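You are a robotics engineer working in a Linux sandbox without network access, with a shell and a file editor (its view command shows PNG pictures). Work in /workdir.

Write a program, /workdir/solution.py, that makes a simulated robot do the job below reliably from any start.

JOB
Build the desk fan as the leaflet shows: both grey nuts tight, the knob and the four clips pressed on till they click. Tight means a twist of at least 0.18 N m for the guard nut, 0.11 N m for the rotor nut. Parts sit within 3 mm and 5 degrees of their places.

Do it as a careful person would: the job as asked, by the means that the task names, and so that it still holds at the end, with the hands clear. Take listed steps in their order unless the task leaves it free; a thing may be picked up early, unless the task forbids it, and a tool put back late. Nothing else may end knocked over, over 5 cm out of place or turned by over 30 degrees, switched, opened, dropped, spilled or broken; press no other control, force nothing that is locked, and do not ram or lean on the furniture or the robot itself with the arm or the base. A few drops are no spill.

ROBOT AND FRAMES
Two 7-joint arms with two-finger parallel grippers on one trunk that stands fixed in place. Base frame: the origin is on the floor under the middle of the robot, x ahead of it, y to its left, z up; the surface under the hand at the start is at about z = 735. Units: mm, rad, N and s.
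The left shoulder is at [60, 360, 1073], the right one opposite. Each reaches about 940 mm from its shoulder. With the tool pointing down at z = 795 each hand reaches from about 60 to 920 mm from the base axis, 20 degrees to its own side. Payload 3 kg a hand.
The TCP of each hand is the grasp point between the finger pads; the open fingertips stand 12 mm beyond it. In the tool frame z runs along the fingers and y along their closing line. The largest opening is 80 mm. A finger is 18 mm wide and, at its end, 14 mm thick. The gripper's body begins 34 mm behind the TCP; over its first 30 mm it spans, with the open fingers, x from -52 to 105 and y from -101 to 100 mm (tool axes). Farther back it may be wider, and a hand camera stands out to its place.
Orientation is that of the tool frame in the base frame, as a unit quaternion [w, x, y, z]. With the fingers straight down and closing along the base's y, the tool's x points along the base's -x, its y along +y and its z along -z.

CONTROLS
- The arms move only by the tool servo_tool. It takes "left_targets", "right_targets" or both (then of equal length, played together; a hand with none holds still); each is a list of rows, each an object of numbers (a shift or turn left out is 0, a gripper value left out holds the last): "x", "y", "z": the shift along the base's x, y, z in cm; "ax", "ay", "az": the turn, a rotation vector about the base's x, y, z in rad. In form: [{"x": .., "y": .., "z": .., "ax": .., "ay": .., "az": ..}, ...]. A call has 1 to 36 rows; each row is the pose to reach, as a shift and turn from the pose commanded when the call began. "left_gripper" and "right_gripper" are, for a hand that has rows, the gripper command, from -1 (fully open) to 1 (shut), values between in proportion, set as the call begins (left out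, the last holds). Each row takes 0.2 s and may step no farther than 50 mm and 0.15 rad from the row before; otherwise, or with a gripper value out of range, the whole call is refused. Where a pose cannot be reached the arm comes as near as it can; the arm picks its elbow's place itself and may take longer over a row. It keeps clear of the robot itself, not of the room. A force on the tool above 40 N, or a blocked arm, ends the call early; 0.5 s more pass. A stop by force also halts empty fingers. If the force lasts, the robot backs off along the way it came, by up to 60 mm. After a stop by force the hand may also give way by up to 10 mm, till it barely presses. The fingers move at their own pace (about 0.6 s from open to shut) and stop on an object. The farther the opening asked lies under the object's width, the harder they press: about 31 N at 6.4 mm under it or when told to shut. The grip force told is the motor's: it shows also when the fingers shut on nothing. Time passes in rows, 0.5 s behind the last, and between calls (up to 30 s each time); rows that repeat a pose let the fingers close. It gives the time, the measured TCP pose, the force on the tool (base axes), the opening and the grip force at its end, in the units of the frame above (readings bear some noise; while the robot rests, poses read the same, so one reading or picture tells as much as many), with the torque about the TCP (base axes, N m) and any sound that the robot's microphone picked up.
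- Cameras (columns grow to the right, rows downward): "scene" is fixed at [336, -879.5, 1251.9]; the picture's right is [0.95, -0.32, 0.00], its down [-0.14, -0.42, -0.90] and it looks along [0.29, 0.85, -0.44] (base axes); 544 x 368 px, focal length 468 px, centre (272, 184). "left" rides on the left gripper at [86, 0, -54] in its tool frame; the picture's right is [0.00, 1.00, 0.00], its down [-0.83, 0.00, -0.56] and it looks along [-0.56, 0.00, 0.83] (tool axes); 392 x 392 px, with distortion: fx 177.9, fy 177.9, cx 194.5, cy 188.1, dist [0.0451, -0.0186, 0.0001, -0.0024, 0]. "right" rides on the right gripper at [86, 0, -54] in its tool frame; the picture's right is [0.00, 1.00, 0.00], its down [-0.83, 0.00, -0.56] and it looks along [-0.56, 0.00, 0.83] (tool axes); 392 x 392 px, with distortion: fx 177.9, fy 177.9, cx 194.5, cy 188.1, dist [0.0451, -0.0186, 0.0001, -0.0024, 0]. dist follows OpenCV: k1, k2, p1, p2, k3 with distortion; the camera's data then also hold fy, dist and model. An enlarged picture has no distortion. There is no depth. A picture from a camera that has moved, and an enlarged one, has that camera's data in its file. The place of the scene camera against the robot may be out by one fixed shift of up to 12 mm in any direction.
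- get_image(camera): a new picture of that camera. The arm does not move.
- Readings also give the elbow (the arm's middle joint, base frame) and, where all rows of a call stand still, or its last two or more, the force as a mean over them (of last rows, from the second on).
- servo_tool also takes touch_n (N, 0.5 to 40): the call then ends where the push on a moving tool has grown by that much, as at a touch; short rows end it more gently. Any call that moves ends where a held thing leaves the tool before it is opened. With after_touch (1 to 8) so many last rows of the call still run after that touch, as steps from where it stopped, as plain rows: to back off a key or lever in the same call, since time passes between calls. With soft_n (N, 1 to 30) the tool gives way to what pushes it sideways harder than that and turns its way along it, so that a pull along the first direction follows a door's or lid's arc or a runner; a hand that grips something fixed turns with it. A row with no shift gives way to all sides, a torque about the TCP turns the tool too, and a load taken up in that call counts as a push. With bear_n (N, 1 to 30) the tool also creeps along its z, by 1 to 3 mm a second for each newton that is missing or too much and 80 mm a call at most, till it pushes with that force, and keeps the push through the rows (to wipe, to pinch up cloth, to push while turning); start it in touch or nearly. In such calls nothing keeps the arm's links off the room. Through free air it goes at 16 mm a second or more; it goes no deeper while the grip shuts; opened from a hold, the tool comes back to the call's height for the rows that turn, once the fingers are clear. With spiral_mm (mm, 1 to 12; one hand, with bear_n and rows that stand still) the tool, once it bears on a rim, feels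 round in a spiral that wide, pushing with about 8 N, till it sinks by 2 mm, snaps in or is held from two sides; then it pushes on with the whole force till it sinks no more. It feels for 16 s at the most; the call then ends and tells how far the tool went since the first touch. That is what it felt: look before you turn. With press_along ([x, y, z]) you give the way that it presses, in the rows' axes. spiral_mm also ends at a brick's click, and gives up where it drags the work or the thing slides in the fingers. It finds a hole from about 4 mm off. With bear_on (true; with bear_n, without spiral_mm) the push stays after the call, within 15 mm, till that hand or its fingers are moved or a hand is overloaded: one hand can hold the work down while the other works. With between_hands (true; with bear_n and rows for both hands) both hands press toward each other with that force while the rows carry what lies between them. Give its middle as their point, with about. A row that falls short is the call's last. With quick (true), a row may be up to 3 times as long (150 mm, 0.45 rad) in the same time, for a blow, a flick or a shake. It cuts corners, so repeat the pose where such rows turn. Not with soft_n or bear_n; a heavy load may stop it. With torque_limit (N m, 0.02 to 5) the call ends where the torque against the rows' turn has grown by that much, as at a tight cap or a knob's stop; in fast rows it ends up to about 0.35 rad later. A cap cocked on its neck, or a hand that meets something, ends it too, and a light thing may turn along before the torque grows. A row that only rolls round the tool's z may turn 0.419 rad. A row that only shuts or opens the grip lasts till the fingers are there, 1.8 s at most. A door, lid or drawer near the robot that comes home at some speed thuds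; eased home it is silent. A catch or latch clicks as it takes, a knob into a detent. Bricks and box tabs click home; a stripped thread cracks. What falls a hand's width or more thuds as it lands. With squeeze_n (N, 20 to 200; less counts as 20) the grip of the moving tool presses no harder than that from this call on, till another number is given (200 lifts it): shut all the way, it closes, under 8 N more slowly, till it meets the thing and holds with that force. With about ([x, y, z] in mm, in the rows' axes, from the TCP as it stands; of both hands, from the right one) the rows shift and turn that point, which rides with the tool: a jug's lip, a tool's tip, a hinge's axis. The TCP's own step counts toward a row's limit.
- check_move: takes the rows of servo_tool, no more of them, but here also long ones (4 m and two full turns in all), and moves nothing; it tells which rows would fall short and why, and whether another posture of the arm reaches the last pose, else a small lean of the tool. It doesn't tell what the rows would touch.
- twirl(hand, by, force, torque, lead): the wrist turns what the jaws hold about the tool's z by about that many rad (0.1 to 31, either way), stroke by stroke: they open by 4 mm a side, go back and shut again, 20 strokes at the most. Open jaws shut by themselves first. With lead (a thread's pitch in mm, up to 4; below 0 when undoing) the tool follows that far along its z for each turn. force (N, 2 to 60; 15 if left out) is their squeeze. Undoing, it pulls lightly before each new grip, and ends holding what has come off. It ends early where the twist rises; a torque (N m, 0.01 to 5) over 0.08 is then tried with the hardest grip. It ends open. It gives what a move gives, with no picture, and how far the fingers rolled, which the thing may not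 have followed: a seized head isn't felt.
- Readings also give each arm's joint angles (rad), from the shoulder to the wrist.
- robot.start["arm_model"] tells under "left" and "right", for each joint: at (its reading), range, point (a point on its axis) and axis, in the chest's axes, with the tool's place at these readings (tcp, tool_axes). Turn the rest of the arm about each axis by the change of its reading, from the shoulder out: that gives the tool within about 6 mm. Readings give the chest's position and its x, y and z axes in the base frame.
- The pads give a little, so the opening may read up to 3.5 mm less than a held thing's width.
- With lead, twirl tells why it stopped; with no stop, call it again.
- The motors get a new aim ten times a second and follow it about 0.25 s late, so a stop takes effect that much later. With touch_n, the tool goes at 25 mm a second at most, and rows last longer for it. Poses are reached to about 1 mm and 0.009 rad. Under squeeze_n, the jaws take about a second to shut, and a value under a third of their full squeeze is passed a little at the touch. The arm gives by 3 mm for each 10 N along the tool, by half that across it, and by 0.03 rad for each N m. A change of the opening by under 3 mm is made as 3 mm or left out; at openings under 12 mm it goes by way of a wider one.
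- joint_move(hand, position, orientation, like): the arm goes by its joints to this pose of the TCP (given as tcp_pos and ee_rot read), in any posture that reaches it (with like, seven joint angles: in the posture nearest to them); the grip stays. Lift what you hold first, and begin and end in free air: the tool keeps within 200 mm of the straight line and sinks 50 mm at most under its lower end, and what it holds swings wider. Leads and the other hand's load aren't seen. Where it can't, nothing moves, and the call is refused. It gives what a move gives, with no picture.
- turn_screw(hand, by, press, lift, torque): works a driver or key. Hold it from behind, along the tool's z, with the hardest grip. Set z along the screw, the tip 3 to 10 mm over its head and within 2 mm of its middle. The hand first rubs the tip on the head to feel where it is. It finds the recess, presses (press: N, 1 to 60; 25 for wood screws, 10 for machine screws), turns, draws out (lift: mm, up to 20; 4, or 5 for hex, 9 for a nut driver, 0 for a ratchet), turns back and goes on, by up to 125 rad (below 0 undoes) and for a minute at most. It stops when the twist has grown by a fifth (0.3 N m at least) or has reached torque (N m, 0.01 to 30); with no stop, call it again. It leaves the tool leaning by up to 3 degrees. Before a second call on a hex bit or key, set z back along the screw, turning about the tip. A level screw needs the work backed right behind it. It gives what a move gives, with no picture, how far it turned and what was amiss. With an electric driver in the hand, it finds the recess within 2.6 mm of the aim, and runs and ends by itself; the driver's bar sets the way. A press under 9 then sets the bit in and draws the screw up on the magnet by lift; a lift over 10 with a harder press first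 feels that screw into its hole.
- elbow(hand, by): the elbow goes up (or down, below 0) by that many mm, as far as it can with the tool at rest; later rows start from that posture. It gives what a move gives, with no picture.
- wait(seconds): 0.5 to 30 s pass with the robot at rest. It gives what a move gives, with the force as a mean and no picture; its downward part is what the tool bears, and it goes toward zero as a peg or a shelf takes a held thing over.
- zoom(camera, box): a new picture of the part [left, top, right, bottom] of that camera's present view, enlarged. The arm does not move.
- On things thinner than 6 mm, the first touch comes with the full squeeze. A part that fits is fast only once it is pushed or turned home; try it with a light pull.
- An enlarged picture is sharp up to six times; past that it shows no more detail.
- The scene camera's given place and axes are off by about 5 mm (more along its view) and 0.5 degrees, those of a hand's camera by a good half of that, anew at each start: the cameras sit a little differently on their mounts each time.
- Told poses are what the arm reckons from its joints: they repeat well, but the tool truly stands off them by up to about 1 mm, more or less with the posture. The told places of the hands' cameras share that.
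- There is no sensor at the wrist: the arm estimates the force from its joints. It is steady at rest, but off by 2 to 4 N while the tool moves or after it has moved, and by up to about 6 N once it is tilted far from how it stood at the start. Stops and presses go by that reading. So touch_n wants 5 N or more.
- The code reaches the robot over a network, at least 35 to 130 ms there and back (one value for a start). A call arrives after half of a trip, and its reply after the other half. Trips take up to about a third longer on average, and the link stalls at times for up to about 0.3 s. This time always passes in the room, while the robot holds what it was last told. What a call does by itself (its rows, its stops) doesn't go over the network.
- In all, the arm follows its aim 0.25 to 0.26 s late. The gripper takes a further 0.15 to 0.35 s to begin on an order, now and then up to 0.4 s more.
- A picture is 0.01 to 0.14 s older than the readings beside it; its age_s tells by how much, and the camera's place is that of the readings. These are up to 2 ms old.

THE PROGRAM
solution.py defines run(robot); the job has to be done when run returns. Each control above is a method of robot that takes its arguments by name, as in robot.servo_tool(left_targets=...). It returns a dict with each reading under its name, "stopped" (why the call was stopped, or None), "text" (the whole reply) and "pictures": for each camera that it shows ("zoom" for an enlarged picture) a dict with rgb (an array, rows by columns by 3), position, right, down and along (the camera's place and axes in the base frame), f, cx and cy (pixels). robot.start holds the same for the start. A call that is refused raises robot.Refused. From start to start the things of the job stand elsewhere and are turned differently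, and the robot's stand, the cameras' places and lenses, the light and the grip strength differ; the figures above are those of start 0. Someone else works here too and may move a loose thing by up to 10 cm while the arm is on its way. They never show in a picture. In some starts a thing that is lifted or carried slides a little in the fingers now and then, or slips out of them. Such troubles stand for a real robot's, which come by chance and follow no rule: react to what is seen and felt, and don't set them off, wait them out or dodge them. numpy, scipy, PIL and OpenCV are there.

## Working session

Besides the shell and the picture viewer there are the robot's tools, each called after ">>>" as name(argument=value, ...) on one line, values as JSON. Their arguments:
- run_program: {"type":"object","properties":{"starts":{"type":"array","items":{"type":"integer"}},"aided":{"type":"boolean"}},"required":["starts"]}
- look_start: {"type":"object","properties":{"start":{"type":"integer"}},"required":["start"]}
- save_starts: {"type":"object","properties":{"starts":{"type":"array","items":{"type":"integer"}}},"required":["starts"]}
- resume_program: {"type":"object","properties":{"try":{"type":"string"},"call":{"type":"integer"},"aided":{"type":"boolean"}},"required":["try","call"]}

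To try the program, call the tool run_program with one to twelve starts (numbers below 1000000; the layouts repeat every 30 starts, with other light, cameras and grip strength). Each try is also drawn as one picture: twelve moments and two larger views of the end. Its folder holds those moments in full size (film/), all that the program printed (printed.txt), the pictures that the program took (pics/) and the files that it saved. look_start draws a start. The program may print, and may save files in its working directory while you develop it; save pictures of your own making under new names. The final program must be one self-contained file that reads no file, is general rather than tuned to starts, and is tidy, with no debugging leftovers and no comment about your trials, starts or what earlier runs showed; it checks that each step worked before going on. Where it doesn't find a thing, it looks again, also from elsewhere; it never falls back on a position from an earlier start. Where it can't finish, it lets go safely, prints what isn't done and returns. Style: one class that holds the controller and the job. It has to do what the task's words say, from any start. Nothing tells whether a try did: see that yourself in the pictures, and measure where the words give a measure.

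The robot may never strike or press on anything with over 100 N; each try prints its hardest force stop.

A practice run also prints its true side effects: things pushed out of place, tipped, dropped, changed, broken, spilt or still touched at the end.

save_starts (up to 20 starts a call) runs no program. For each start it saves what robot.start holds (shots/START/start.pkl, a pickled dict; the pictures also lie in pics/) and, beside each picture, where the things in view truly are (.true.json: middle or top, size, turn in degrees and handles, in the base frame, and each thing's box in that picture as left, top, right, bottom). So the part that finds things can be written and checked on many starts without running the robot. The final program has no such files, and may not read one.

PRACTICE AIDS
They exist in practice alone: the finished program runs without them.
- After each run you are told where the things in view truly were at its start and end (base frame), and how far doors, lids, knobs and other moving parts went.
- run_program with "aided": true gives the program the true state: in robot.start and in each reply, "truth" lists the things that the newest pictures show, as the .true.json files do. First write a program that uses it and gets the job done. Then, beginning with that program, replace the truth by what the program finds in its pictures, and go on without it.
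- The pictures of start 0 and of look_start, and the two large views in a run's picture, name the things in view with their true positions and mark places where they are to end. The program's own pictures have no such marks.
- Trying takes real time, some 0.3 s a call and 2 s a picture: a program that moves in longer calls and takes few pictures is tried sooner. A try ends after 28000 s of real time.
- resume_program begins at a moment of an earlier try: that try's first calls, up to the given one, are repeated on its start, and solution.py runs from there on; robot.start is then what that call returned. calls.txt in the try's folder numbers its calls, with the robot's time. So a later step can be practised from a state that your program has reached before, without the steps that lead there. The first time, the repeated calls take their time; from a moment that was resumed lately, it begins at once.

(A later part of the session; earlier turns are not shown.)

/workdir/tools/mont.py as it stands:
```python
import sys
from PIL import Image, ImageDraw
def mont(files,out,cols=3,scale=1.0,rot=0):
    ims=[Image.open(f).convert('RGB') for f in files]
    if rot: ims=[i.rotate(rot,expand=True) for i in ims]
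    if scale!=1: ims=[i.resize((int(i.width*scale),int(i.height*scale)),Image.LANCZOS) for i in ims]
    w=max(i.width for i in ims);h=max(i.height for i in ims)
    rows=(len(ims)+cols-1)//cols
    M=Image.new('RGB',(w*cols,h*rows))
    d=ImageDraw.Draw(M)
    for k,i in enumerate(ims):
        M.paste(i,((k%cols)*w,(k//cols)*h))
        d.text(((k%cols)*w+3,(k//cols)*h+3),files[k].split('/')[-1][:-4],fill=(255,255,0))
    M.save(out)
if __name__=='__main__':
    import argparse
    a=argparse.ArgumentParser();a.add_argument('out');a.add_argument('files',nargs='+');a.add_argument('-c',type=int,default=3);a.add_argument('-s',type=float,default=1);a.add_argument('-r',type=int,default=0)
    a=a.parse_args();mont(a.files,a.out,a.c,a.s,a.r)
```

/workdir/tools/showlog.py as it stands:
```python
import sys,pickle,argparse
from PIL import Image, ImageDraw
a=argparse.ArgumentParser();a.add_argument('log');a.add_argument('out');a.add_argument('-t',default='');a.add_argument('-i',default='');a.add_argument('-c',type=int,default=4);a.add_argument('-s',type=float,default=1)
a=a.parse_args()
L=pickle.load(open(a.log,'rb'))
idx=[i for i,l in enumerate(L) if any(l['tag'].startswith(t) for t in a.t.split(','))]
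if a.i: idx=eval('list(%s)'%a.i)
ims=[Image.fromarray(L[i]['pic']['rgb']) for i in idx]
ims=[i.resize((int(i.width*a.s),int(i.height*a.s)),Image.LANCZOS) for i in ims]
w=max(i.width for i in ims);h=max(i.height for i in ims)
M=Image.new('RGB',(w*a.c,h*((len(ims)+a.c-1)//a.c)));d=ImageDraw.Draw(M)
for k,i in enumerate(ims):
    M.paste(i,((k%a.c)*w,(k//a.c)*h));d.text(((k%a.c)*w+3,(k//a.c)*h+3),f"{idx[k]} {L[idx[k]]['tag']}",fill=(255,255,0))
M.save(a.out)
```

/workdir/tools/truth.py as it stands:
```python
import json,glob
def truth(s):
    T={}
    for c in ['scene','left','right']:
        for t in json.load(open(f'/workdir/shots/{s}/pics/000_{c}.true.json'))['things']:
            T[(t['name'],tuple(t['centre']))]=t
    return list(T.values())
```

>>> run_program(starts=[0,1,2,3,6,9,10,14,16,21,25,27], aided=true)

```text
start 0: the program ran to its end; ended at 9 s after 33 calls; force stops 0; side effects: none; picture: runs/006_start0/film.png
truly, at the start (base frame, mm): fan stand middle [539.0, -105.0, 826.0], turned -73.0 degrees; bowl guard middle [483.0, 82.0, 760.0], turned 89.0 degrees; shaft spacer middle [699.0, -83.0, 739.0], turned -29.0 degrees; fan rotor middle [729.0, 125.0, 746.0], turned -78.0 degrees; domed guard middle [505.0, -319.0, 758.0], turned 63.0 degrees; speed knob middle [764.0, -32.0, 743.0], turned 39.0 degrees; guard nut middle [688.0, -374.0, 741.0], turned 177.0 degrees; rotor nut middle [752.0, -335.0, 743.0], turned 126.0 degrees; guard clip middle [784.0, -221.0, 744.0], turned -161.0 degrees; guard clip middle [760.0, -106.0, 744.0], turned -167.0 degrees; guard clip middle [659.0, -147.0, 744.0], turned 16.0 degrees; guard clip middle [721.0, -448.0, 744.0], turned -110.0 degrees; suitcase wheel middle [550.0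, -499.0, 741.0], turned -90.0 degrees; suitcase wheel middle [636.0, -499.0, 741.0], turned -90.0 degrees; suitcase wheel middle [550.0, -585.0, 741.0], turned -90.0 degrees; suitcase wheel middle [636.0, -585.0, 741.0], turned -90.0 degrees
truly, at the end (base frame, mm): fan stand middle [539.0, -105.0, 826.0], turned -73.0 degrees; bowl guard middle [483.0, 82.0, 760.0], turned 89.0 degrees; shaft spacer middle [699.0, -83.0, 739.0], turned -29.0 degrees; fan rotor middle [729.0, 125.0, 746.0], turned -78.0 degrees; domed guard middle [505.0, -319.0, 758.0], turned 63.0 degrees; speed knob middle [764.0, -32.0, 743.0], turned 39.0 degrees; guard nut middle [688.0, -374.0, 741.0], turned 177.0 degrees; rotor nut middle [752.0, -335.0, 743.0], turned 126.0 degrees; guard clip middle [784.0, -221.0, 744.0], turned -161.0 degrees; guard clip middle [760.0, -106.0, 744.0], turned -167.0 degrees; guard clip middle [659.0, -147.0, 744.0], turned 16.0 degrees; guard clip middle [721.0, -448.0, 744.0], turned -110.0 degrees; folded teal t-shirt middle [508.0, 470.0, 766.0], turned -89.0 degrees; folded grey t-shirt middle [500.0, 462.0, 745.0], turned -91.0 degrees; brush tray middle [307.0, 465.0, 744.0], turned -90.0 degrees; suitcase wheel middle [550.0, -499.0, 741.0], turned -90.0 degrees
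look 1 finger [243, 222, 333, 312] 787.5 -211.9 -147.3 0.03
look 2 finger [56, 222, 146, 312] 789.8 600.5 -147.1 0.053
look 3 finger [243, 222, 333, 312] 787.5 -211.9 -147.3 0.049
look 4 finger [56, 222, 146, 312] 789.8 600.5 -147.1 0.052
look 20 finger [206, 225, 290, 308] 838.1 -54.2 -168.1 0.032
look 21 finger [99, 225, 183, 308] 842.4 444.6 -169.1 0.045
look 25 finger [206, 225, 290, 308] 838.1 -54.2 -168.1 0.026
look 26 finger [99, 225, 183, 308] 842.4 444.6 -169.1 0.03
look 29 finger [175, 226, 257, 307] 854.0 93.0 -175.4 0.036
look 30 finger [132, 226, 214, 307] 856.7 298.1 -176.3 0.04
look 32 finger [175, 226, 257, 307] 854.0 93.0 -175.4 0.025
look 33 finger [132, 226, 214, 307] 856.7 298.1 -176.3 0.028

start 1: the program ran to its end; ended at 9 s after 33 calls; force stops 0; side effects: none; picture: runs/006_start1/film.png
truly, at the start (base frame, mm): fan stand middle [605.0, -2.0, 826.0], turned -178.0 degrees; bowl guard middle [576.0, 218.0, 760.0], turned 34.0 degrees; shaft spacer middle [727.0, 157.0, 739.0], turned 163.0 degrees; fan rotor middle [828.0, 241.0, 746.0], turned 177.0 degrees; domed guard middle [569.0, -242.0, 758.0], turned -105.0 degrees; speed knob middle [746.0, -9.0, 743.0], turned 75.0 degrees; guard nut middle [736.0, -78.0, 741.0], turned 91.0 degrees; rotor nut middle [704.0, -226.0, 743.0], turned -5.0 degrees; guard clip middle [488.0, 0.0, 744.0], turned -179.0 degrees; guard clip middle [797.0, -73.0, 744.0], turned -111.0 degrees; guard clip middle [700.0, -291.0, 744.0], turned 63.0 degrees; guard clip middle [789.0, -323.0, 744.0], turned 110.0 degrees; suitcase wheel middle [550.0, -399.0, 741.0], turned -90.0 degrees; suitcase wheel middle [636.0, -399.0, 741.0], turned -90.0 degrees; folded teal t-shirt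 middle [508.0, 570.0, 766.0], turned -89.0 degrees; folded grey t-shirt middle [500.0, 562.0, 745.0], turned -91.0 degrees
truly, at the end (base frame, mm): fan stand middle [605.0, -2.0, 826.0], turned -178.0 degrees; bowl guard middle [576.0, 218.0, 760.0], turned 34.0 degrees; shaft spacer middle [727.0, 157.0, 739.0], turned 163.0 degrees; fan rotor middle [828.0, 241.0, 746.0], turned 177.0 degrees; domed guard middle [569.0, -242.0, 758.0], turned -105.0 degrees; speed knob middle [746.0, -9.0, 743.0], turned 75.0 degrees; guard nut middle [736.0, -78.0, 741.0], turned 91.0 degrees; rotor nut middle [704.0, -226.0, 743.0], turned -5.0 degrees; guard clip middle [488.0, 0.0, 744.0], turned -179.0 degrees; guard clip middle [797.0, -73.0, 744.0], turned -111.0 degrees; guard clip middle [700.0, -291.0, 744.0], turned 63.0 degrees; guard clip middle [789.0, -323.0, 744.0], turned 110.0 degrees; suitcase wheel middle [550.0, -399.0, 741.0], turned -90.0 degrees; suitcase wheel middle [636.0, -399.0, 741.0], turned -90.0 degrees; suitcase wheel middle [550.0, -485.0, 741.0], turned -90.0 degrees; folded teal t-shirt middle [508.0, 570.0, 766.0], turned -89.0 degrees
look 1 finger [243, 222, 333, 312] 787.5 -211.9 -147.3 0.029
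look 2 finger [56, 222, 146, 312] 789.8 600.5 -147.1 0.032
look 3 finger [243, 222, 333, 312] 787.5 -211.9 -147.3 0.035
look 4 finger [56, 222, 146, 312] 789.8 600.5 -147.1 0.049
look 20 finger [206, 225, 290, 308] 838.1 -54.2 -168.1 0.019
look 21 finger [99, 225, 183, 308] 842.4 444.6 -169.1 0.023
look 25 finger [206, 225, 290, 308] 838.1 -54.2 -168.1 0.045
look 26 finger [99, 225, 183, 308] 842.4 444.6 -169.1 0.025
look 29 finger [175, 226, 257, 307] 854.0 93.0 -175.4 0.032
look 30 finger [132, 226, 214, 307] 856.7 298.1 -176.3 0.022
look 32 finger [175, 226, 257, 307] 854.0 93.0 -175.4 0.018
look 33 finger [132, 226, 214, 307] 856.7 298.1 -176.3 0.031

start 2: the program ran to its end; ended at 10 s after 33 calls; force stops 0; side effects: none; picture: runs/006_start2/film.png
truly, at the start (base frame, mm): fan stand middle [625.0, -46.0, 826.0], turned -93.0 degrees; bowl guard middle [477.0, 155.0, 760.0], turned -3.0 degrees; shaft spacer middle [749.0, 28.0, 739.0], turned -102.0 degrees; fan rotor middle [812.0, 209.0, 746.0], turned -101.0 degrees; domed guard middle [527.0, -255.0, 758.0], turned -18.0 degrees; speed knob middle [776.0, -264.0, 743.0], turned -94.0 degrees; guard nut middle [754.0, -166.0, 741.0], turned -70.0 degrees; rotor nut middle [653.0, 70.0, 743.0], turned 73.0 degrees; guard clip middle [730.0, -241.0, 744.0], turned -142.0 degrees; guard clip middle [742.0, -21.0, 744.0], turned 98.0 degrees; guard clip middle [725.0, -318.0, 744.0], turned 74.0 degrees; guard clip middle [881.0, -374.0, 744.0], turned -52.0 degrees; suitcase wheel middle [550.0, -449.0, 741.0], turned -90.0 degrees; suitcase wheel middle [636.0, -449.0, 741.0], turned -90.0 degrees; suitcase wheel middle [550.0, -535.0, 741.0], turned -90.0 degrees; castor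 leg middle [744.0, -459.0, 741.0], turned -94.0 degrees
truly, at the end (base frame, mm): fan stand middle [625.0, -46.0, 826.0], turned -93.0 degrees; bowl guard middle [477.0, 155.0, 760.0], turned -3.0 degrees; shaft spacer middle [749.0, 28.0, 739.0], turned -102.0 degrees; fan rotor middle [812.0, 209.0, 746.0], turned -101.0 degrees; domed guard middle [527.0, -255.0, 758.0], turned -18.0 degrees; speed knob middle [776.0, -264.0, 743.0], turned -94.0 degrees; guard nut middle [754.0, -166.0, 741.0], turned -70.0 degrees; rotor nut middle [653.0, 70.0, 743.0], turned 73.0 degrees; guard clip middle [730.0, -241.0, 744.0], turned -142.0 degrees; guard clip middle [742.0, -21.0, 744.0], turned 98.0 degrees; guard clip middle [725.0, -318.0, 744.0], turned 74.0 degrees; guard clip middle [881.0, -374.0, 744.0], turned -52.0 degrees; folded teal t-shirt middle [508.0, 520.0, 766.0], turned -89.0 degrees; suitcase wheel middle [550.0, -449.0, 741.0], turned -90.0 degrees; folded grey t-shirt middle [500.0, 512.0, 745.0], turned -91.0 degrees; suitcase wheel middle [636.0, -449.0, 741.0], turned -90.0 degrees
look 1 finger [243, 222, 333, 312] 787.5 -211.9 -147.3 0.023
look 2 finger [56, 222, 146, 312] 789.8 600.5 -147.1 0.023
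look 3 finger [243, 222, 333, 312] 787.5 -211.9 -147.3 0.048
look 4 finger [56, 222, 146, 312] 789.8 600.5 -147.1 0.025
look 20 finger [206, 225, 290, 308] 838.1 -54.2 -168.1 0.041
look 21 finger [99, 225, 183, 308] 842.4 444.6 -169.1 0.018
look 25 finger [206, 225, 290, 308] 838.1 -54.2 -168.1 0.044
look 26 finger [99, 225, 183, 308] 842.4 444.6 -169.1 0.021
look 29 finger [175, 226, 257, 307] 854.0 93.0 -175.4 0.029
look 30 finger [132, 226, 214, 307] 856.7 298.1 -176.3 0.026
look 32 finger [175, 226, 257, 307] 854.0 93.0 -175.4 0.032
look 33 finger [132, 226, 214, 307] 856.7 298.1 -176.3 0.022

start 3: the program ran to its end; ended at 10 s after 33 calls; force stops 0; side effects: none; picture: runs/006_start3/film.png
truly, at the start (base frame, mm): fan stand middle [575.0, 24.0, 826.0], turned 2.0 degrees; bowl guard middle [590.0, 310.0, 760.0], turned 120.0 degrees; shaft spacer middle [724.0, 136.0, 739.0], turned 78.0 degrees; fan rotor middle [846.0, 310.0, 746.0], turned 144.0 degrees; domed guard middle [487.0, -186.0, 758.0], turned 159.0 degrees; speed knob middle [608.0, 151.0, 743.0], turned -159.0 degrees; guard nut middle [756.0, -61.0, 741.0], turned 97.0 degrees; rotor nut middle [849.0, -280.0, 743.0], turned 38.0 degrees; guard clip middle [676.0, -41.0, 744.0], turned 114.0 degrees; guard clip middle [652.0, -262.0, 744.0], turned 16.0 degrees; guard clip middle [698.0, -148.0, 744.0], turned 146.0 degrees; guard clip middle [746.0, -194.0, 744.0], turned 30.0 degrees; suitcase wheel middle [636.0, -349.0, 741.0], turned -90.0 degrees; suitcase wheel middle [550.0, -349.0, 741.0], turned -90.0 degrees; castor leg middle [744.0, -359.0, 741.0], turned -94.0 degrees; suitcase wheel middle [636.0, -435.0, 741.0], turned -90.0 degrees
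truly, at the end (base frame, mm): fan stand middle [575.0, 24.0, 826.0], turned 2.0 degrees; bowl guard middle [590.0, 310.0, 760.0], turned 120.0 degrees; shaft spacer middle [724.0, 136.0, 739.0], turned 78.0 degrees; fan rotor middle [846.0, 310.0, 746.0], turned 144.0 degrees; domed guard middle [487.0, -186.0, 758.0], turned 159.0 degrees; speed knob middle [608.0, 151.0, 743.0], turned -159.0 degrees; guard nut middle [756.0, -61.0, 741.0], turned 97.0 degrees; rotor nut middle [849.0, -280.0, 743.0], turned 38.0 degrees; guard clip middle [676.0, -41.0, 744.0], turned 114.0 degrees; guard clip middle [652.0, -262.0, 744.0], turned 16.0 degrees; guard clip middle [698.0, -148.0, 744.0], turned 146.0 degrees; guard clip middle [746.0, -194.0, 744.0], turned 30.0 degrees; suitcase wheel middle [550.0, -349.0, 741.0], turned -90.0 degrees; suitcase wheel middle [636.0, -349.0, 741.0], turned -90.0 degrees; suitcase wheel middle [550.0, -435.0, 741.0], turned -90.0 degrees; suitcase wheel middle [636.0, -435.0, 741.0], turned -90.0 degrees
look 1 finger [243, 222, 333, 312] 787.5 -211.9 -147.3 0.042
look 2 finger [56, 222, 146, 312] 789.8 600.5 -147.1 0.039
look 3 finger [243, 222, 333, 312] 787.5 -211.9 -147.3 0.038
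look 4 finger [56, 222, 146, 312] 789.8 600.5 -147.1 0.025
look 20 finger [206, 225, 290, 308] 838.1 -54.2 -168.1 0.041
look 21 finger [99, 225, 183, 308] 842.4 444.6 -169.1 0.037
look 25 finger [206, 225, 290, 308] 838.1 -54.2 -168.1 0.049
look 26 finger [99, 225, 183, 308] 842.4 444.6 -169.1 0.045
look 29 finger [175, 226, 257, 307] 854.0 93.0 -175.4 0.042
look 30 finger [132, 226, 214, 307] 856.7 298.1 -176.3 0.028
look 32 finger [175, 226, 257, 307] 854.0 93.0 -175.4 0.024
look 33 finger [132, 226, 214, 307] 856.7 298.1 -176.3 0.044

start 6: the program ran to its end; ended at 9 s after 33 calls; force stops 0; side effects: none; picture: runs/006_start6/film.png
truly, at the start (base frame, mm): fan stand middle [576.0, 38.0, 826.0], turned 36.0 degrees; bowl guard middle [482.0, 280.0, 760.0], turned 22.0 degrees; shaft spacer middle [747.0, -102.0, 739.0], turned -23.0 degrees; fan rotor middle [821.0, 291.0, 746.0], turned 82.0 degrees; domed guard middle [469.0, -186.0, 758.0], turned 86.0 degrees; speed knob middle [793.0, 112.0, 743.0], turned 150.0 degrees; guard nut middle [745.0, -183.0, 741.0], turned -88.0 degrees; rotor nut middle [736.0, -39.0, 743.0], turned 97.0 degrees; guard clip middle [786.0, -4.0, 744.0], turned -1.0 degrees; guard clip middle [653.0, -233.0, 744.0], turned 138.0 degrees; guard clip middle [689.0, -107.0, 744.0], turned -92.0 degrees; guard clip middle [600.0, -240.0, 744.0], turned 121.0 degrees; suitcase wheel middle [550.0, -399.0, 741.0], turned -90.0 degrees; suitcase wheel middle [636.0, -399.0, 741.0], turned -90.0 degrees; castor leg middle [744.0, -409.0, 741.0], turned -94.0 degrees; suitcase wheel middle [550.0, -485.0, 741.0], turned -90.0 degrees
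truly, at the end (base frame, mm): fan stand middle [576.0, 38.0, 826.0], turned 36.0 degrees; bowl guard middle [482.0, 280.0, 760.0], turned 22.0 degrees; shaft spacer middle [747.0, -102.0, 739.0], turned -23.0 degrees; fan rotor middle [821.0, 291.0, 746.0], turned 82.0 degrees; domed guard middle [469.0, -186.0, 758.0], turned 86.0 degrees; speed knob middle [793.0, 112.0, 743.0], turned 150.0 degrees; guard nut middle [745.0, -183.0, 741.0], turned -88.0 degrees; rotor nut middle [736.0, -39.0, 743.0], turned 97.0 degrees; guard clip middle [786.0, -4.0, 744.0], turned -1.0 degrees; guard clip middle [653.0, -233.0, 744.0], turned 138.0 degrees; guard clip middle [689.0, -107.0, 744.0], turned -92.0 degrees; guard clip middle [600.0, -240.0, 744.0], turned 121.0 degrees; suitcase wheel middle [550.0, -399.0, 741.0], turned -90.0 degrees; suitcase wheel middle [636.0, -399.0, 741.0], turned -90.0 degrees; suitcase wheel middle [550.0, -485.0, 741.0], turned -90.0 degrees; folded teal t-shirt middle [508.0, 570.0, 766.0], turned -89.0 degrees
look 1 finger [243, 222, 333, 312] 787.5 -211.9 -147.3 0.102
look 2 finger [56, 222, 146, 312] 789.8 600.5 -147.1 0.105
look 3 finger [243, 222, 333, 312] 787.5 -211.9 -147.3 0.118
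look 4 finger [56, 222, 146, 312] 789.8 600.5 -147.1 0.121
look 20 finger [206, 225, 290, 308] 838.1 -54.2 -168.1 0.103
look 21 finger [99, 225, 183, 308] 842.4 444.6 -169.1 0.097
look 25 finger [206, 225, 290, 308] 838.1 -54.2 -168.1 0.096
look 26 finger [99, 225, 183, 308] 842.4 444.6 -169.1 0.123
look 29 finger [176, 226, 257, 307] 864.0 89.5 -179.8 0.112
look 30 finger [132, 226, 213, 307] 867.8 301.9 -181.2 0.115
look 32 finger [176, 226, 257, 307] 864.0 89.5 -179.8 0.108
look 33 finger [132, 226, 213, 307] 867.8 301.9 -181.2 0.111

start 9: the program ran to its end; ended at 9 s after 33 calls; force stops 0; side effects: none; picture: runs/006_start9/film.png
truly, at the start (base frame, mm): fan stand middle [630.0, 95.0, 826.0], turned -90.0 degrees; bowl guard middle [439.0, 238.0, 760.0], turned -7.0 degrees; shaft spacer middle [714.0, 184.0, 739.0], turned 5.0 degrees; fan rotor middle [656.0, 402.0, 746.0], turned -147.0 degrees; domed guard middle [586.0, -118.0, 758.0], turned 93.0 degrees; speed knob middle [754.0, 92.0, 743.0], turned -154.0 degrees; guard nut middle [738.0, -18.0, 741.0], turned 83.0 degrees; rotor nut middle [746.0, -183.0, 743.0], turned 29.0 degrees; guard clip middle [521.0, 48.0, 744.0], turned 112.0 degrees; guard clip middle [660.0, 206.0, 744.0], turned 146.0 degrees; guard clip middle [706.0, -258.0, 744.0], turned 57.0 degrees; guard clip middle [776.0, 146.0, 744.0], turned 24.0 degrees; folded teal t-shirt middle [508.0, 670.0, 766.0], turned -89.0 degrees; folded grey t-shirt middle [500.0, 662.0, 745.0], turned -91.0 degrees; brush tray middle [307.0, 665.0, 744.0], turned -90.0 degrees
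truly, at the end (base frame, mm): fan stand middle [630.0, 95.0, 826.0], turned -90.0 degrees; bowl guard middle [439.0, 238.0, 760.0], turned -7.0 degrees; shaft spacer middle [714.0, 184.0, 739.0], turned 5.0 degrees; fan rotor middle [656.0, 402.0, 746.0], turned -147.0 degrees; domed guard middle [586.0, -118.0, 758.0], turned 93.0 degrees; speed knob middle [754.0, 92.0, 743.0], turned -154.0 degrees; guard nut middle [738.0, -18.0, 741.0], turned 83.0 degrees; rotor nut middle [746.0, -183.0, 743.0], turned 29.0 degrees; guard clip middle [521.0, 48.0, 744.0], turned 112.0 degrees; guard clip middle [660.0, 206.0, 744.0], turned 146.0 degrees; guard clip middle [706.0, -258.0, 744.0], turned 57.0 degrees; guard clip middle [776.0, 146.0, 744.0], turned 24.0 degrees; suitcase wheel middle [550.0, -299.0, 741.0], turned -90.0 degrees; suitcase wheel middle [550.0, -385.0, 741.0], turned -90.0 degrees; suitcase wheel middle [636.0, -299.0, 741.0], turned -90.0 degrees; suitcase wheel middle [636.0, -385.0, 741.0], turned -90.0 degrees
look 1 finger [243, 222, 333, 312] 787.5 -211.9 -147.3 0.036
look 2 finger [56, 222, 146, 312] 789.8 600.5 -147.1 0.052
look 3 finger [243, 222, 333, 312] 787.5 -211.9 -147.3 0.053
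look 4 finger [56, 222, 146, 312] 789.8 600.5 -147.1 0.036
look 20 finger [206, 225, 290, 308] 838.1 -54.2 -168.1 0.046
look 21 finger [99, 225, 183, 308] 842.4 444.6 -169.1 0.04
look 25 finger [206, 225, 290, 308] 838.1 -54.2 -168.1 0.024
look 26 finger [99, 225, 183, 308] 842.4 444.6 -169.1 0.05
look 29 finger [175, 226, 257, 307] 854.0 93.0 -175.4 0.047
look 30 finger [132, 226, 214, 307] 856.7 298.1 -176.3 0.04
look 32 finger [175, 226, 257, 307] 854.0 93.0 -175.4 0.024
look 33 finger [132, 226, 214, 307] 856.7 298.1 -176.3 0.041

start 10: the program ran to its end; ended at 10 s after 33 calls; force stops 0; side effects: none; picture: runs/006_start10/film.png
truly, at the start (base frame, mm): fan stand middle [638.0, -86.0, 826.0], turned -87.0 degrees; bowl guard middle [374.0, -23.0, 760.0], turned -178.0 degrees; shaft spacer middle [622.0, 133.0, 739.0], turned 119.0 degrees; fan rotor middle [822.0, 148.0, 746.0], turned 1.0 degrees; domed guard middle [564.0, -305.0, 758.0], turned -90.0 degrees; speed knob middle [797.0, -117.0, 743.0], turned 109.0 degrees; guard nut middle [698.0, 31.0, 741.0], turned -56.0 degrees; rotor nut middle [588.0, -186.0, 743.0], turned 110.0 degrees; guard clip middle [696.0, -284.0, 744.0], turned -178.0 degrees; guard clip middle [704.0, -177.0, 744.0], turned -18.0 degrees; guard clip middle [690.0, -394.0, 744.0], turned -131.0 degrees; guard clip middle [656.0, -178.0, 744.0], turned 106.0 degrees; folded teal t-shirt middle [508.0, 470.0, 766.0], turned -89.0 degrees; folded grey t-shirt middle [500.0, 462.0, 745.0], turned -91.0 degrees; suitcase wheel middle [550.0, -499.0, 741.0], turned -90.0 degrees; suitcase wheel middle [636.0, -499.0, 741.0], turned -90.0 degrees
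truly, at the end (base frame, mm): fan stand middle [638.0, -86.0, 826.0], turned -87.0 degrees; bowl guard middle [374.0, -23.0, 760.0], turned -178.0 degrees; shaft spacer middle [622.0, 133.0, 739.0], turned 119.0 degrees; fan rotor middle [822.0, 148.0, 746.0], turned 1.0 degrees; domed guard middle [564.0, -305.0, 758.0], turned -90.0 degrees; speed knob middle [797.0, -117.0, 743.0], turned 109.0 degrees; guard nut middle [698.0, 31.0, 741.0], turned -56.0 degrees; rotor nut middle [588.0, -186.0, 743.0], turned 110.0 degrees; guard clip middle [696.0, -284.0, 744.0], turned -178.0 degrees; guard clip middle [704.0, -177.0, 744.0], turned -18.0 degrees; guard clip middle [690.0, -394.0, 744.0], turned -131.0 degrees; guard clip middle [656.0, -178.0, 744.0], turned 106.0 degrees; folded teal t-shirt middle [508.0, 470.0, 766.0], turned -89.0 degrees; folded grey t-shirt middle [500.0, 462.0, 745.0], turned -91.0 degrees; brush tray middle [307.0, 465.0, 744.0], turned -90.0 degrees; suitcase wheel middle [550.0, -499.0, 741.0], turned -90.0 degrees
look 1 finger [243, 222, 333, 312] 787.5 -211.9 -147.3 0.084
look 2 finger [56, 222, 146, 312] 789.8 600.5 -147.1 0.094
look 3 finger [243, 222, 333, 312] 787.5 -211.9 -147.3 0.095
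look 4 finger [56, 222, 146, 312] 789.8 600.5 -147.1 0.105
look 20 finger [206, 225, 290, 308] 838.1 -54.2 -168.1 0.1
look 21 finger [99, 225, 183, 308] 842.4 444.6 -169.1 0.087
look 25 finger [206, 225, 290, 308] 838.1 -54.2 -168.1 0.118
look 26 finger [99, 225, 183, 308] 842.4 444.6 -169.1 0.094
look 29 finger [176, 226, 257, 307] 864.0 89.5 -179.8 0.113
look 30 finger [132, 226, 213, 307] 867.8 301.9 -181.2 0.09
look 32 finger [176, 226, 257, 307] 864.0 89.5 -179.8 0.121
look 33 finger [132, 226, 213, 307] 867.8 301.9 -181.2 0.107

start 14: the program ran to its end; ended at 11 s after 33 calls; force stops 0; side effects: none; picture: runs/006_start14/film.png
truly, at the start (base frame, mm): fan stand middle [662.0, -64.0, 826.0], turned -89.0 degrees; bowl guard middle [569.0, 176.0, 760.0], turned -76.0 degrees; shaft spacer middle [715.0, 49.0, 739.0], turned -111.0 degrees; fan rotor middle [912.0, 185.0, 746.0], turned -93.0 degrees; domed guard middle [538.0, -258.0, 758.0], turned -80.0 degrees; speed knob middle [790.0, -83.0, 743.0], turned 55.0 degrees; guard nut middle [792.0, -151.0, 741.0], turned 179.0 degrees; rotor nut middle [778.0, 86.0, 743.0], turned 65.0 degrees; guard clip middle [846.0, 22.0, 744.0], turned 104.0 degrees; guard clip middle [732.0, -248.0, 744.0], turned 99.0 degrees; guard clip middle [720.0, -186.0, 744.0], turned 112.0 degrees; guard clip middle [801.0, -278.0, 744.0], turned 14.0 degrees; suitcase wheel middle [600.0, -449.0, 741.0], turned -90.0 degrees; suitcase wheel middle [686.0, -449.0, 741.0], turned -90.0 degrees; suitcase wheel middle [600.0, -535.0, 741.0], turned -90.0 degrees; suitcase wheel middle [686.0, -535.0, 741.0], turned -90.0 degrees
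truly, at the end (base frame, mm): fan stand middle [662.0, -64.0, 826.0], turned -89.0 degrees; bowl guard middle [569.0, 176.0, 760.0], turned -76.0 degrees; shaft spacer middle [715.0, 49.0, 739.0], turned -111.0 degrees; fan rotor middle [912.0, 185.0, 746.0], turned -93.0 degrees; domed guard middle [538.0, -258.0, 758.0], turned -80.0 degrees; speed knob middle [790.0, -83.0, 743.0], turned 55.0 degrees; guard nut middle [792.0, -151.0, 741.0], turned 179.0 degrees; rotor nut middle [778.0, 86.0, 743.0], turned 65.0 degrees; guard clip middle [846.0, 22.0, 744.0], turned 104.0 degrees; guard clip middle [732.0, -248.0, 744.0], turned 99.0 degrees; guard clip middle [720.0, -186.0, 744.0], turned 112.0 degrees; guard clip middle [801.0, -278.0, 744.0], turned 14.0 degrees; brush tray middle [357.0, 515.0, 744.0], turned -90.0 degrees; folded teal t-shirt middle [558.0, 520.0, 766.0], turned -89.0 degrees; folded grey t-shirt middle [550.0, 512.0, 745.0], turned -91.0 degrees; suitcase wheel middle [600.0, -449.0, 741.0], turned -90.0 degrees
look 1 finger [243, 222, 333, 312] 787.5 -211.9 -147.3 0.131
look 2 finger [56, 222, 146, 312] 789.8 600.5 -147.1 0.128
look 3 finger [243, 222, 333, 312] 787.5 -211.9 -147.3 0.116
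look 4 finger [56, 222, 146, 312] 789.8 600.5 -147.1 0.136
look 20 finger [206, 225, 290, 308] 838.1 -54.2 -168.1 0.117
look 21 finger [99, 225, 183, 308] 842.4 444.6 -169.1 0.134
look 25 finger [206, 225, 290, 308] 838.1 -54.2 -168.1 0.132
look 26 finger [99, 225, 183, 308] 842.4 444.6 -169.1 0.129
look 29 finger [175, 226, 257, 307] 854.0 93.0 -175.4 0.14
look 30 finger [132, 226, 214, 307] 856.7 298.1 -176.3 0.114
look 32 finger [175, 226, 257, 307] 854.0 93.0 -175.4 0.121
look 33 finger [132, 226, 214, 307] 856.7 298.1 -176.3 0.138

start 16: the program ran to its end; ended at 8 s after 33 calls; force stops 0; side effects: none; picture: runs/006_start16/film.png
truly, at the start (base frame, mm): fan stand middle [623.0, 133.0, 826.0], turned -106.0 degrees; bowl guard middle [588.0, 355.0, 760.0], turned 166.0 degrees; shaft spacer middle [765.0, 37.0, 739.0], turned 24.0 degrees; fan rotor middle [848.0, 385.0, 746.0], turned -169.0 degrees; domed guard middle [544.0, -70.0, 758.0], turned 8.0 degrees; speed knob middle [488.0, 155.0, 743.0], turned -173.0 degrees; guard nut middle [722.0, -75.0, 741.0], turned -86.0 degrees; rotor nut middle [710.0, -156.0, 743.0], turned 102.0 degrees; guard clip middle [882.0, -237.0, 744.0], turned -154.0 degrees; guard clip middle [778.0, 192.0, 744.0], turned 65.0 degrees; guard clip middle [775.0, 142.0, 744.0], turned -91.0 degrees; guard clip middle [770.0, -147.0, 744.0], turned 56.0 degrees; suitcase wheel middle [636.0, -299.0, 741.0], turned -90.0 degrees; suitcase wheel middle [550.0, -299.0, 741.0], turned -90.0 degrees; castor leg middle [744.0, -309.0, 741.0], turned -94.0 degrees; suitcase wheel middle [636.0, -385.0, 741.0], turned -90.0 degrees
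truly, at the end (base frame, mm): fan stand middle [623.0, 133.0, 826.0], turned -106.0 degrees; bowl guard middle [588.0, 355.0, 760.0], turned 166.0 degrees; shaft spacer middle [765.0, 37.0, 739.0], turned 24.0 degrees; fan rotor middle [848.0, 385.0, 746.0], turned -169.0 degrees; domed guard middle [544.0, -70.0, 758.0], turned 8.0 degrees; speed knob middle [488.0, 155.0, 743.0], turned -173.0 degrees; guard nut middle [722.0, -75.0, 741.0], turned -86.0 degrees; rotor nut middle [710.0, -156.0, 743.0], turned 102.0 degrees; guard clip middle [882.0, -237.0, 744.0], turned -154.0 degrees; guard clip middle [778.0, 192.0, 744.0], turned 65.0 degrees; guard clip middle [775.0, 142.0, 744.0], turned -91.0 degrees; guard clip middle [770.0, -147.0, 744.0], turned 56.0 degrees; suitcase wheel middle [550.0, -299.0, 741.0], turned -90.0 degrees; suitcase wheel middle [550.0, -385.0, 741.0], turned -90.0 degrees; suitcase wheel middle [636.0, -299.0, 741.0], turned -90.0 degrees; suitcase wheel middle [636.0, -385.0, 741.0], turned -90.0 degrees
look 1 finger [243, 222, 333, 312] 787.5 -211.9 -147.3 0.03
look 2 finger [56, 222, 146, 312] 789.8 600.5 -147.1 0.046
look 3 finger [243, 222, 333, 312] 787.5 -211.9 -147.3 0.028
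look 4 finger [56, 222, 146, 312] 789.8 600.5 -147.1 0.021
look 20 finger [206, 225, 290, 308] 838.1 -54.2 -168.1 0.044
look 21 finger [99, 225, 183, 308] 842.4 444.6 -169.1 0.027
look 25 finger [206, 225, 290, 308] 838.1 -54.2 -168.1 0.048
look 26 finger [99, 225, 183, 308] 842.4 444.6 -169.1 0.031
look 29 finger [175, 226, 257, 307] 854.0 93.0 -175.4 0.029
look 30 finger [132, 226, 214, 307] 856.7 298.1 -176.3 0.035
look 32 finger [175, 226, 257, 307] 854.0 93.0 -175.4 0.043
look 33 finger [132, 226, 214, 307] 856.7 298.1 -176.3 0.026

start 21: the program ran to its end; ended at 9 s after 33 calls; force stops 0; side effects: none; picture: runs/006_start21/film.png
truly, at the start (base frame, mm): fan stand middle [616.0, -62.0, 826.0], turned -99.0 degrees; bowl guard middle [391.0, 80.0, 760.0], turned -22.0 degrees; shaft spacer middle [762.0, -57.0, 739.0], turned -141.0 degrees; fan rotor middle [780.0, 171.0, 746.0], turned -144.0 degrees; domed guard middle [497.0, -339.0, 758.0], turned 103.0 degrees; speed knob middle [772.0, 21.0, 743.0], turned 128.0 degrees; guard nut middle [757.0, -125.0, 741.0], turned 41.0 degrees; rotor nut middle [722.0, -306.0, 743.0], turned -44.0 degrees; guard clip middle [775.0, -255.0, 744.0], turned -40.0 degrees; guard clip middle [534.0, -198.0, 744.0], turned 97.0 degrees; guard clip middle [725.0, -223.0, 744.0], turned -160.0 degrees; guard clip middle [661.0, -307.0, 744.0], turned -136.0 degrees; suitcase wheel middle [550.0, -499.0, 741.0], turned -90.0 degrees; suitcase wheel middle [636.0, -499.0, 741.0], turned -90.0 degrees; suitcase wheel middle [550.0, -585.0, 741.0], turned -90.0 degrees; suitcase wheel middle [636.0, -585.0, 741.0], turned -90.0 degrees
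truly, at the end (base frame, mm): fan stand middle [616.0, -62.0, 826.0], turned -99.0 degrees; bowl guard middle [391.0, 80.0, 760.0], turned -22.0 degrees; shaft spacer middle [762.0, -57.0, 739.0], turned -141.0 degrees; fan rotor middle [780.0, 171.0, 746.0], turned -144.0 degrees; domed guard middle [497.0, -339.0, 758.0], turned 103.0 degrees; speed knob middle [772.0, 21.0, 743.0], turned 128.0 degrees; guard nut middle [757.0, -125.0, 741.0], turned 41.0 degrees; rotor nut middle [722.0, -306.0, 743.0], turned -44.0 degrees; guard clip middle [775.0, -255.0, 744.0], turned -40.0 degrees; guard clip middle [534.0, -198.0, 744.0], turned 97.0 degrees; guard clip middle [725.0, -223.0, 744.0], turned -160.0 degrees; guard clip middle [661.0, -307.0, 744.0], turned -136.0 degrees; folded teal t-shirt middle [508.0, 470.0, 766.0], turned -89.0 degrees; folded grey t-shirt middle [500.0, 462.0, 745.0], turned -91.0 degrees; brush tray middle [307.0, 465.0, 744.0], turned -90.0 degrees; suitcase wheel middle [550.0, -499.0, 741.0], turned -90.0 degrees
look 1 finger [243, 222, 333, 312] 787.5 -211.9 -147.3 0.047
look 2 finger [56, 222, 146, 312] 789.8 600.5 -147.1 0.031
look 3 finger [243, 222, 333, 312] 787.5 -211.9 -147.3 0.038
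look 4 finger [56, 222, 146, 312] 789.8 600.5 -147.1 0.032
look 20 finger [206, 225, 290, 308] 838.1 -54.2 -168.1 0.03
look 21 finger [99, 225, 183, 308] 842.4 444.6 -169.1 0.047
look 25 finger [206, 225, 290, 308] 838.1 -54.2 -168.1 0.048
look 26 finger [99, 225, 183, 308] 842.4 444.6 -169.1 0.042
look 29 finger [175, 226, 257, 307] 854.0 93.0 -175.4 0.023
look 30 finger [132, 226, 214, 307] 856.7 298.1 -176.3 0.04
look 32 finger [175, 226, 257, 307] 854.0 93.0 -175.4 0.041
look 33 finger [132, 226, 214, 307] 856.7 298.1 -176.3 0.035

start 25: the program ran to its end; ended at 9 s after 33 calls; force stops 0; side effects: none; picture: runs/006_start25/film.png
truly, at the start (base frame, mm): fan stand middle [714.0, -23.0, 826.0], turned -89.0 degrees; bowl guard middle [689.0, 222.0, 760.0], turned 67.0 degrees; shaft spacer middle [655.0, -263.0, 739.0], turned -64.0 degrees; fan rotor middle [939.0, 249.0, 746.0], turned 78.0 degrees; domed guard middle [482.0, -205.0, 758.0], turned -158.0 degrees; speed knob middle [519.0, -23.0, 743.0], turned 64.0 degrees; guard nut middle [800.0, -132.0, 741.0], turned -104.0 degrees; rotor nut middle [786.0, -214.0, 743.0], turned -171.0 degrees; guard clip middle [727.0, -276.0, 744.0], turned 6.0 degrees; guard clip middle [741.0, -216.0, 744.0], turned -38.0 degrees; guard clip middle [797.0, 62.0, 744.0], turned 85.0 degrees; guard clip middle [731.0, 77.0, 744.0], turned -19.0 degrees; suitcase wheel middle [600.0, -399.0, 741.0], turned -90.0 degrees; suitcase wheel middle [686.0, -399.0, 741.0], turned -90.0 degrees; suitcase wheel middle [600.0, -485.0, 741.0], turned -90.0 degrees; suitcase wheel middle [686.0, -485.0, 741.0], turned -90.0 degrees
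truly, at the end (base frame, mm): fan stand middle [714.0, -23.0, 826.0], turned -89.0 degrees; bowl guard middle [689.0, 222.0, 760.0], turned 67.0 degrees; shaft spacer middle [655.0, -263.0, 739.0], turned -64.0 degrees; fan rotor middle [939.0, 249.0, 746.0], turned 78.0 degrees; domed guard middle [482.0, -205.0, 758.0], turned -158.0 degrees; speed knob middle [519.0, -23.0, 743.0], turned 64.0 degrees; guard nut middle [800.0, -132.0, 741.0], turned -104.0 degrees; rotor nut middle [786.0, -214.0, 743.0], turned -171.0 degrees; guard clip middle [727.0, -276.0, 744.0], turned 6.0 degrees; guard clip middle [741.0, -216.0, 744.0], turned -38.0 degrees; guard clip middle [797.0, 62.0, 744.0], turned 85.0 degrees; guard clip middle [731.0, 77.0, 744.0], turned -19.0 degrees; suitcase wheel middle [600.0, -399.0, 741.0], turned -90.0 degrees; brush tray middle [357.0, 565.0, 744.0], turned -90.0 degrees; suitcase wheel middle [600.0, -485.0, 741.0], turned -90.0 degrees; suitcase wheel middle [686.0, -399.0, 741.0], turned -90.0 degrees
look 1 finger [243, 222, 333, 312] 787.5 -211.9 -147.3 0.135
look 2 finger [56, 222, 146, 312] 789.8 600.5 -147.1 0.105
look 3 finger [243, 222, 333, 312] 787.5 -211.9 -147.3 0.125
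look 4 finger [56, 222, 146, 312] 789.8 600.5 -147.1 0.129
look 20 finger [206, 225, 290, 308] 838.1 -54.2 -168.1 0.111
look 21 finger [99, 225, 183, 308] 842.4 444.6 -169.1 0.104
look 25 finger [206, 225, 290, 308] 838.1 -54.2 -168.1 0.124
look 26 finger [99, 225, 183, 308] 842.4 444.6 -169.1 0.128
look 29 finger [175, 226, 257, 307] 854.0 93.0 -175.4 0.111
look 30 finger [132, 226, 214, 307] 856.7 298.1 -176.3 0.114
look 32 finger [175, 226, 257, 307] 854.0 93.0 -175.4 0.117
look 33 finger [132, 226, 214, 307] 856.7 298.1 -176.3 0.121

start 27: the program ran to its end; ended at 10 s after 33 calls; force stops 0; side effects: none; picture: runs/006_start27/film.png
truly, at the start (base frame, mm): fan stand middle [604.0, -5.0, 826.0], turned -85.0 degrees; bowl guard middle [567.0, 225.0, 760.0], turned -87.0 degrees; shaft spacer middle [715.0, 95.0, 739.0], turned 83.0 degrees; fan rotor middle [863.0, 284.0, 746.0], turned 174.0 degrees; domed guard middle [536.0, -222.0, 758.0], turned -79.0 degrees; speed knob middle [752.0, 22.0, 743.0], turned -160.0 degrees; guard nut middle [713.0, -165.0, 741.0], turned 60.0 degrees; rotor nut middle [739.0, -43.0, 743.0], turned -81.0 degrees; guard clip middle [553.0, 91.0, 744.0], turned 170.0 degrees; guard clip middle [684.0, -273.0, 744.0], turned 170.0 degrees; guard clip middle [786.0, -353.0, 744.0], turned 40.0 degrees; guard clip middle [760.0, -241.0, 744.0], turned -21.0 degrees; suitcase wheel middle [636.0, -399.0, 741.0], turned -90.0 degrees; suitcase wheel middle [550.0, -399.0, 741.0], turned -90.0 degrees; castor leg middle [744.0, -409.0, 741.0], turned -94.0 degrees; suitcase wheel middle [636.0, -485.0, 741.0], turned -90.0 degrees
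truly, at the end (base frame, mm): fan stand middle [604.0, -5.0, 826.0], turned -85.0 degrees; bowl guard middle [567.0, 225.0, 760.0], turned -87.0 degrees; shaft spacer middle [715.0, 95.0, 739.0], turned 83.0 degrees; fan rotor middle [863.0, 284.0, 746.0], turned 174.0 degrees; domed guard middle [536.0, -222.0, 758.0], turned -79.0 degrees; speed knob middle [752.0, 22.0, 743.0], turned -160.0 degrees; guard nut middle [713.0, -165.0, 741.0], turned 60.0 degrees; rotor nut middle [739.0, -43.0, 743.0], turned -81.0 degrees; guard clip middle [553.0, 91.0, 744.0], turned 170.0 degrees; guard clip middle [684.0, -273.0, 744.0], turned 170.0 degrees; guard clip middle [786.0, -353.0, 744.0], turned 40.0 degrees; guard clip middle [760.0, -241.0, 744.0], turned -21.0 degrees; suitcase wheel middle [550.0, -399.0, 741.0], turned -90.0 degrees; suitcase wheel middle [636.0, -399.0, 741.0], turned -90.0 degrees; suitcase wheel middle [550.0, -485.0, 741.0], turned -90.0 degrees; folded teal t-shirt middle [508.0, 570.0, 766.0], turned -89.0 degrees
look 1 finger [243, 222, 333, 312] 787.5 -211.9 -147.3 0.046
look 2 finger [56, 222, 146, 312] 789.8 600.5 -147.1 0.023
look 3 finger [243, 222, 333, 312] 787.5 -211.9 -147.3 0.026
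look 4 finger [56, 222, 146, 312] 789.8 600.5 -147.1 0.036
look 20 finger [206, 225, 290, 308] 838.1 -54.2 -168.1 0.033
look 21 finger [99, 225, 183, 308] 842.4 444.6 -169.1 0.019
look 25 finger [206, 225, 290, 308] 838.1 -54.2 -168.1 0.028
look 26 finger [99, 225, 183, 308] 842.4 444.6 -169.1 0.028
look 29 finger [176, 226, 257, 307] 864.0 89.5 -179.8 0.045
look 30 finger [132, 226, 213, 307] 867.8 301.9 -181.2 0.022
look 32 finger [176, 226, 257, 307] 864.0 89.5 -179.8 0.045
look 33 finger [132, 226, 213, 307] 867.8 301.9 -181.2 0.021
```

```bash
cd /workdir
python3 - <<'EOF'
import pickle,numpy as np
from scipy.spatial.transform import Rotation as Rot
for f in ('runs/005_start0/log.pkl','runs/006_start1/log.pkl'):
  L=pickle.load(open(f,'rb'))
  last=None
  for l in L:
    p=l['pic'];A=np.array([p['right'],p['down'],p['along']]).T
    if last is not None and np.linalg.norm(l['p']-last)<.5 and np.abs(l['R']-lastR).max()<.1: continue
    last=l['p'];lastR=l['R']
    M=l['R'].T@A
    print(l['hand'],np.round(l['p']),round(np.degrees(np.arctan2(-l['R'][1,0],-l['R'][0,0]))),np.round(l['R'].T@(p['position']-l['p']),1),np.round(M[:,2],4),np.round(M[:,0],4))
EOF
python3 - <<'EOF'
import pickle,numpy as np,cv2
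L=pickle.load(open('/workdir/runs/006_start0/log.pkl','rb'))
F=[l for l in L if l['tag']=='finger' and l['hand']=='right']
ims=[]
for l in (F[0],F[2],F[4],F[1],F[3],F[5]):
    im=cv2.resize(l['pic']['rgb'],None,fx=1.4,fy=1.4,interpolation=cv2.INTER_CUBIC)
    im=(255*(im/255.)**.6).astype(np.uint8)
    for k in range(0,392,50):
        cv2.line(im,(int(k*1.4),0),(int(k*1.4),8),(255,0,0));cv2.line(im,(0,int(k*1.4)),(8,int(k*1.4)),(255,0,0))
    ims.append(im)
cv2.imwrite('/workdir/v/a.png',np.vstack([np.hstack(ims[:3]),np.hstack(ims[3:])])[...,::-1])
EOF
```

```text
right [ 591. -319.  874.] 0 [ 86.3   0.1 -53.9] [-5.628e-01  5.000e-04  8.266e-01] [ 6.e-04  1.e+00 -2.e-04]
right [ 504. -319.  836.] 0 [ 86.3   0.5 -53.8] [-5.622e-01  1.000e-04  8.269e-01] [9.e-04 1.e+00 3.e-04]
right [ 505. -319.  834.] 90 [ 86.3   0.4 -54.2] [-0.5615  0.001   0.8276] [ 6.e-04  1.e+00 -8.e-04]
right [ 505. -319.  835.] -69 [ 86.2   0.4 -54. ] [-5.620e-01  8.000e-04  8.271e-01] [-5.0000e-04  1.0001e+00 -1.3000e-03]
right [ 505. -320.  835.] -164 [ 85.9   0.  -53.8] [-0.5627  0.002   0.8268] [ 0.0022  1.     -0.001 ]
right [ 727. -374.  801.] 0 [ 86.    0.2 -53.8] [-0.5621  0.001   0.8271] [2.e-03 1.e+00 1.e-04]
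right [ 688. -374.  766.] 0 [ 86.1   0.2 -54. ] [-0.5625  0.001   0.8268] [ 1.1e-03  1.0e+00 -6.0e-04]
right [ 792. -335.  803.] 0 [ 86.2   0.2 -54. ] [-5.620e-01  7.000e-04  8.271e-01] [1.7e-03 1.0e+00 3.0e-04]
right [ 752. -335.  769.] 0 [ 86.2   0.6 -54. ] [-5.615e-01  2.000e-04  8.274e-01] [3.e-04 1.e+00 1.e-04]
right [ 762. -448.  803.] 0 [ 86.3   0.7 -53.9] [-0.5617  0.0017  0.8274] [ 2.e-03  1.e+00 -8.e-04]
right [ 720. -448.  770.] 0 [ 86.1   0.1 -53.8] [-5.623e-01 -3.000e-04  8.270e-01] [3.e-04 1.e+00 6.e-04]
right [698. -43. 799.] 90 [ 86.2   0.1 -53.7] [-5.625e-01  3.000e-04  8.268e-01] [0.0023 1.     0.0012]
right [700. -83. 764.] 90 [ 86.    0.6 -54.1] [-5.619e-01  2.000e-04  8.273e-01] [9.e-04 1.e+00 4.e-04]
right [764.   8. 804.] 90 [ 86.2   0.2 -53.8] [-5.627e-01  6.000e-04  8.267e-01] [ 4.e-04  1.e+00 -5.e-04]
right [764. -32. 768.] 90 [ 86.    0.3 -53.9] [-0.5621  0.0013  0.827 ] [ 1.0e-04  1.0e+00 -1.5e-03]
left [569.  82. 965.] 0 [ 84.8  -0.7 -54.8] [-5.624e-01  7.000e-04  8.269e-01] [ 1.2e-03  1.0e+00 -1.0e-04]
left [543.  81. 936.] 0 [ 84.7  -0.6 -54.9] [-5.624e-01  3.000e-04  8.268e-01] [7.e-04 1.e+00 1.e-04]
left [483.  82. 935.] -90 [ 84.5  -0.5 -54.6] [-5.631e-01 -7.000e-04  8.264e-01] [0.0012 1.     0.0016]
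left [484.  82. 965.] 69 [ 84.6  -0.6 -54.6] [-0.5625  0.0013  0.8268] [ 9.e-04  1.e+00 -9.e-04]
left [484.  83. 965.] 135 [ 84.6  -0.6 -55.1] [-5.621e-01  2.000e-04  8.271e-01] [9.e-04 1.e+00 3.e-04]
left [484.  86. 965.] 135 [ 84.3  -0.5 -54.9] [-0.562  -0.      0.8271] [7.e-04 1.e+00 4.e-04]
left [798. 125. 826.] 0 [ 84.4  -0.9 -54.8] [-5.621e-01  4.000e-04  8.271e-01] [7.e-04 1.e+00 0.e+00]
left [729. 125. 786.] 0 [ 84.6  -0.3 -55.2] [-5.614e-01  5.000e-04  8.276e-01] [9.e-04 1.e+00 1.e-04]
left [730. 126. 796.] -90 [ 84.5  -0.8 -55. ] [-0.5629  0.0011  0.8265] [2.3e-03 1.0e+00 2.0e-04]
left [729. 175. 766.] -90 [ 85.   -0.6 -55.2] [-5.618e-01 -8.000e-04  8.273e-01] [0.0015 1.     0.0019]
left [ 609.  330. 1086.] 0 [ 84.7  -0.6 -54.7] [-5.635e-01  2.000e-04  8.261e-01] [-0.0011  1.     -0.001 ]
right [ 577. -243. 1096.] 0 [ 85.9   0.6 -54. ] [-0.5633  0.0013  0.8262] [ 1.5e-03  1.0e+00 -5.0e-04]
left [ 560.  250. 1060.] 0 [ 84.4  -0.5 -54.9] [-5.624e-01  4.000e-04  8.269e-01] [-5.e-04  1.e+00 -8.e-04]
right [ 560. -220. 1060.] 0 [ 86.1   0.  -54. ] [-0.5632  0.001   0.8263] [ 9.e-04  1.e+00 -7.e-04]
left [ 760.  230. 1030.] 0 [ 84.5  -0.7 -54.6] [-5.627e-01  3.000e-04  8.266e-01] [-9.e-04  1.e+00 -9.e-04]
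right [ 760. -200. 1029.] 0 [ 86.    0.  -53.9] [-0.563   0.0011  0.8264] [ 1.1e-03  1.0e+00 -6.0e-04]
left [ 401.  230. 1000.] 0 [ 84.8  -0.7 -54.9] [-5.631e-01  7.000e-04  8.264e-01] [ 3.e-04  1.e+00 -5.e-04]
right [ 400. -200. 1000.] 0 [ 86.1   0.3 -53.7] [-0.5641  0.0017  0.8257] [ 1.9e-03  1.0e+00 -7.0e-04]
```

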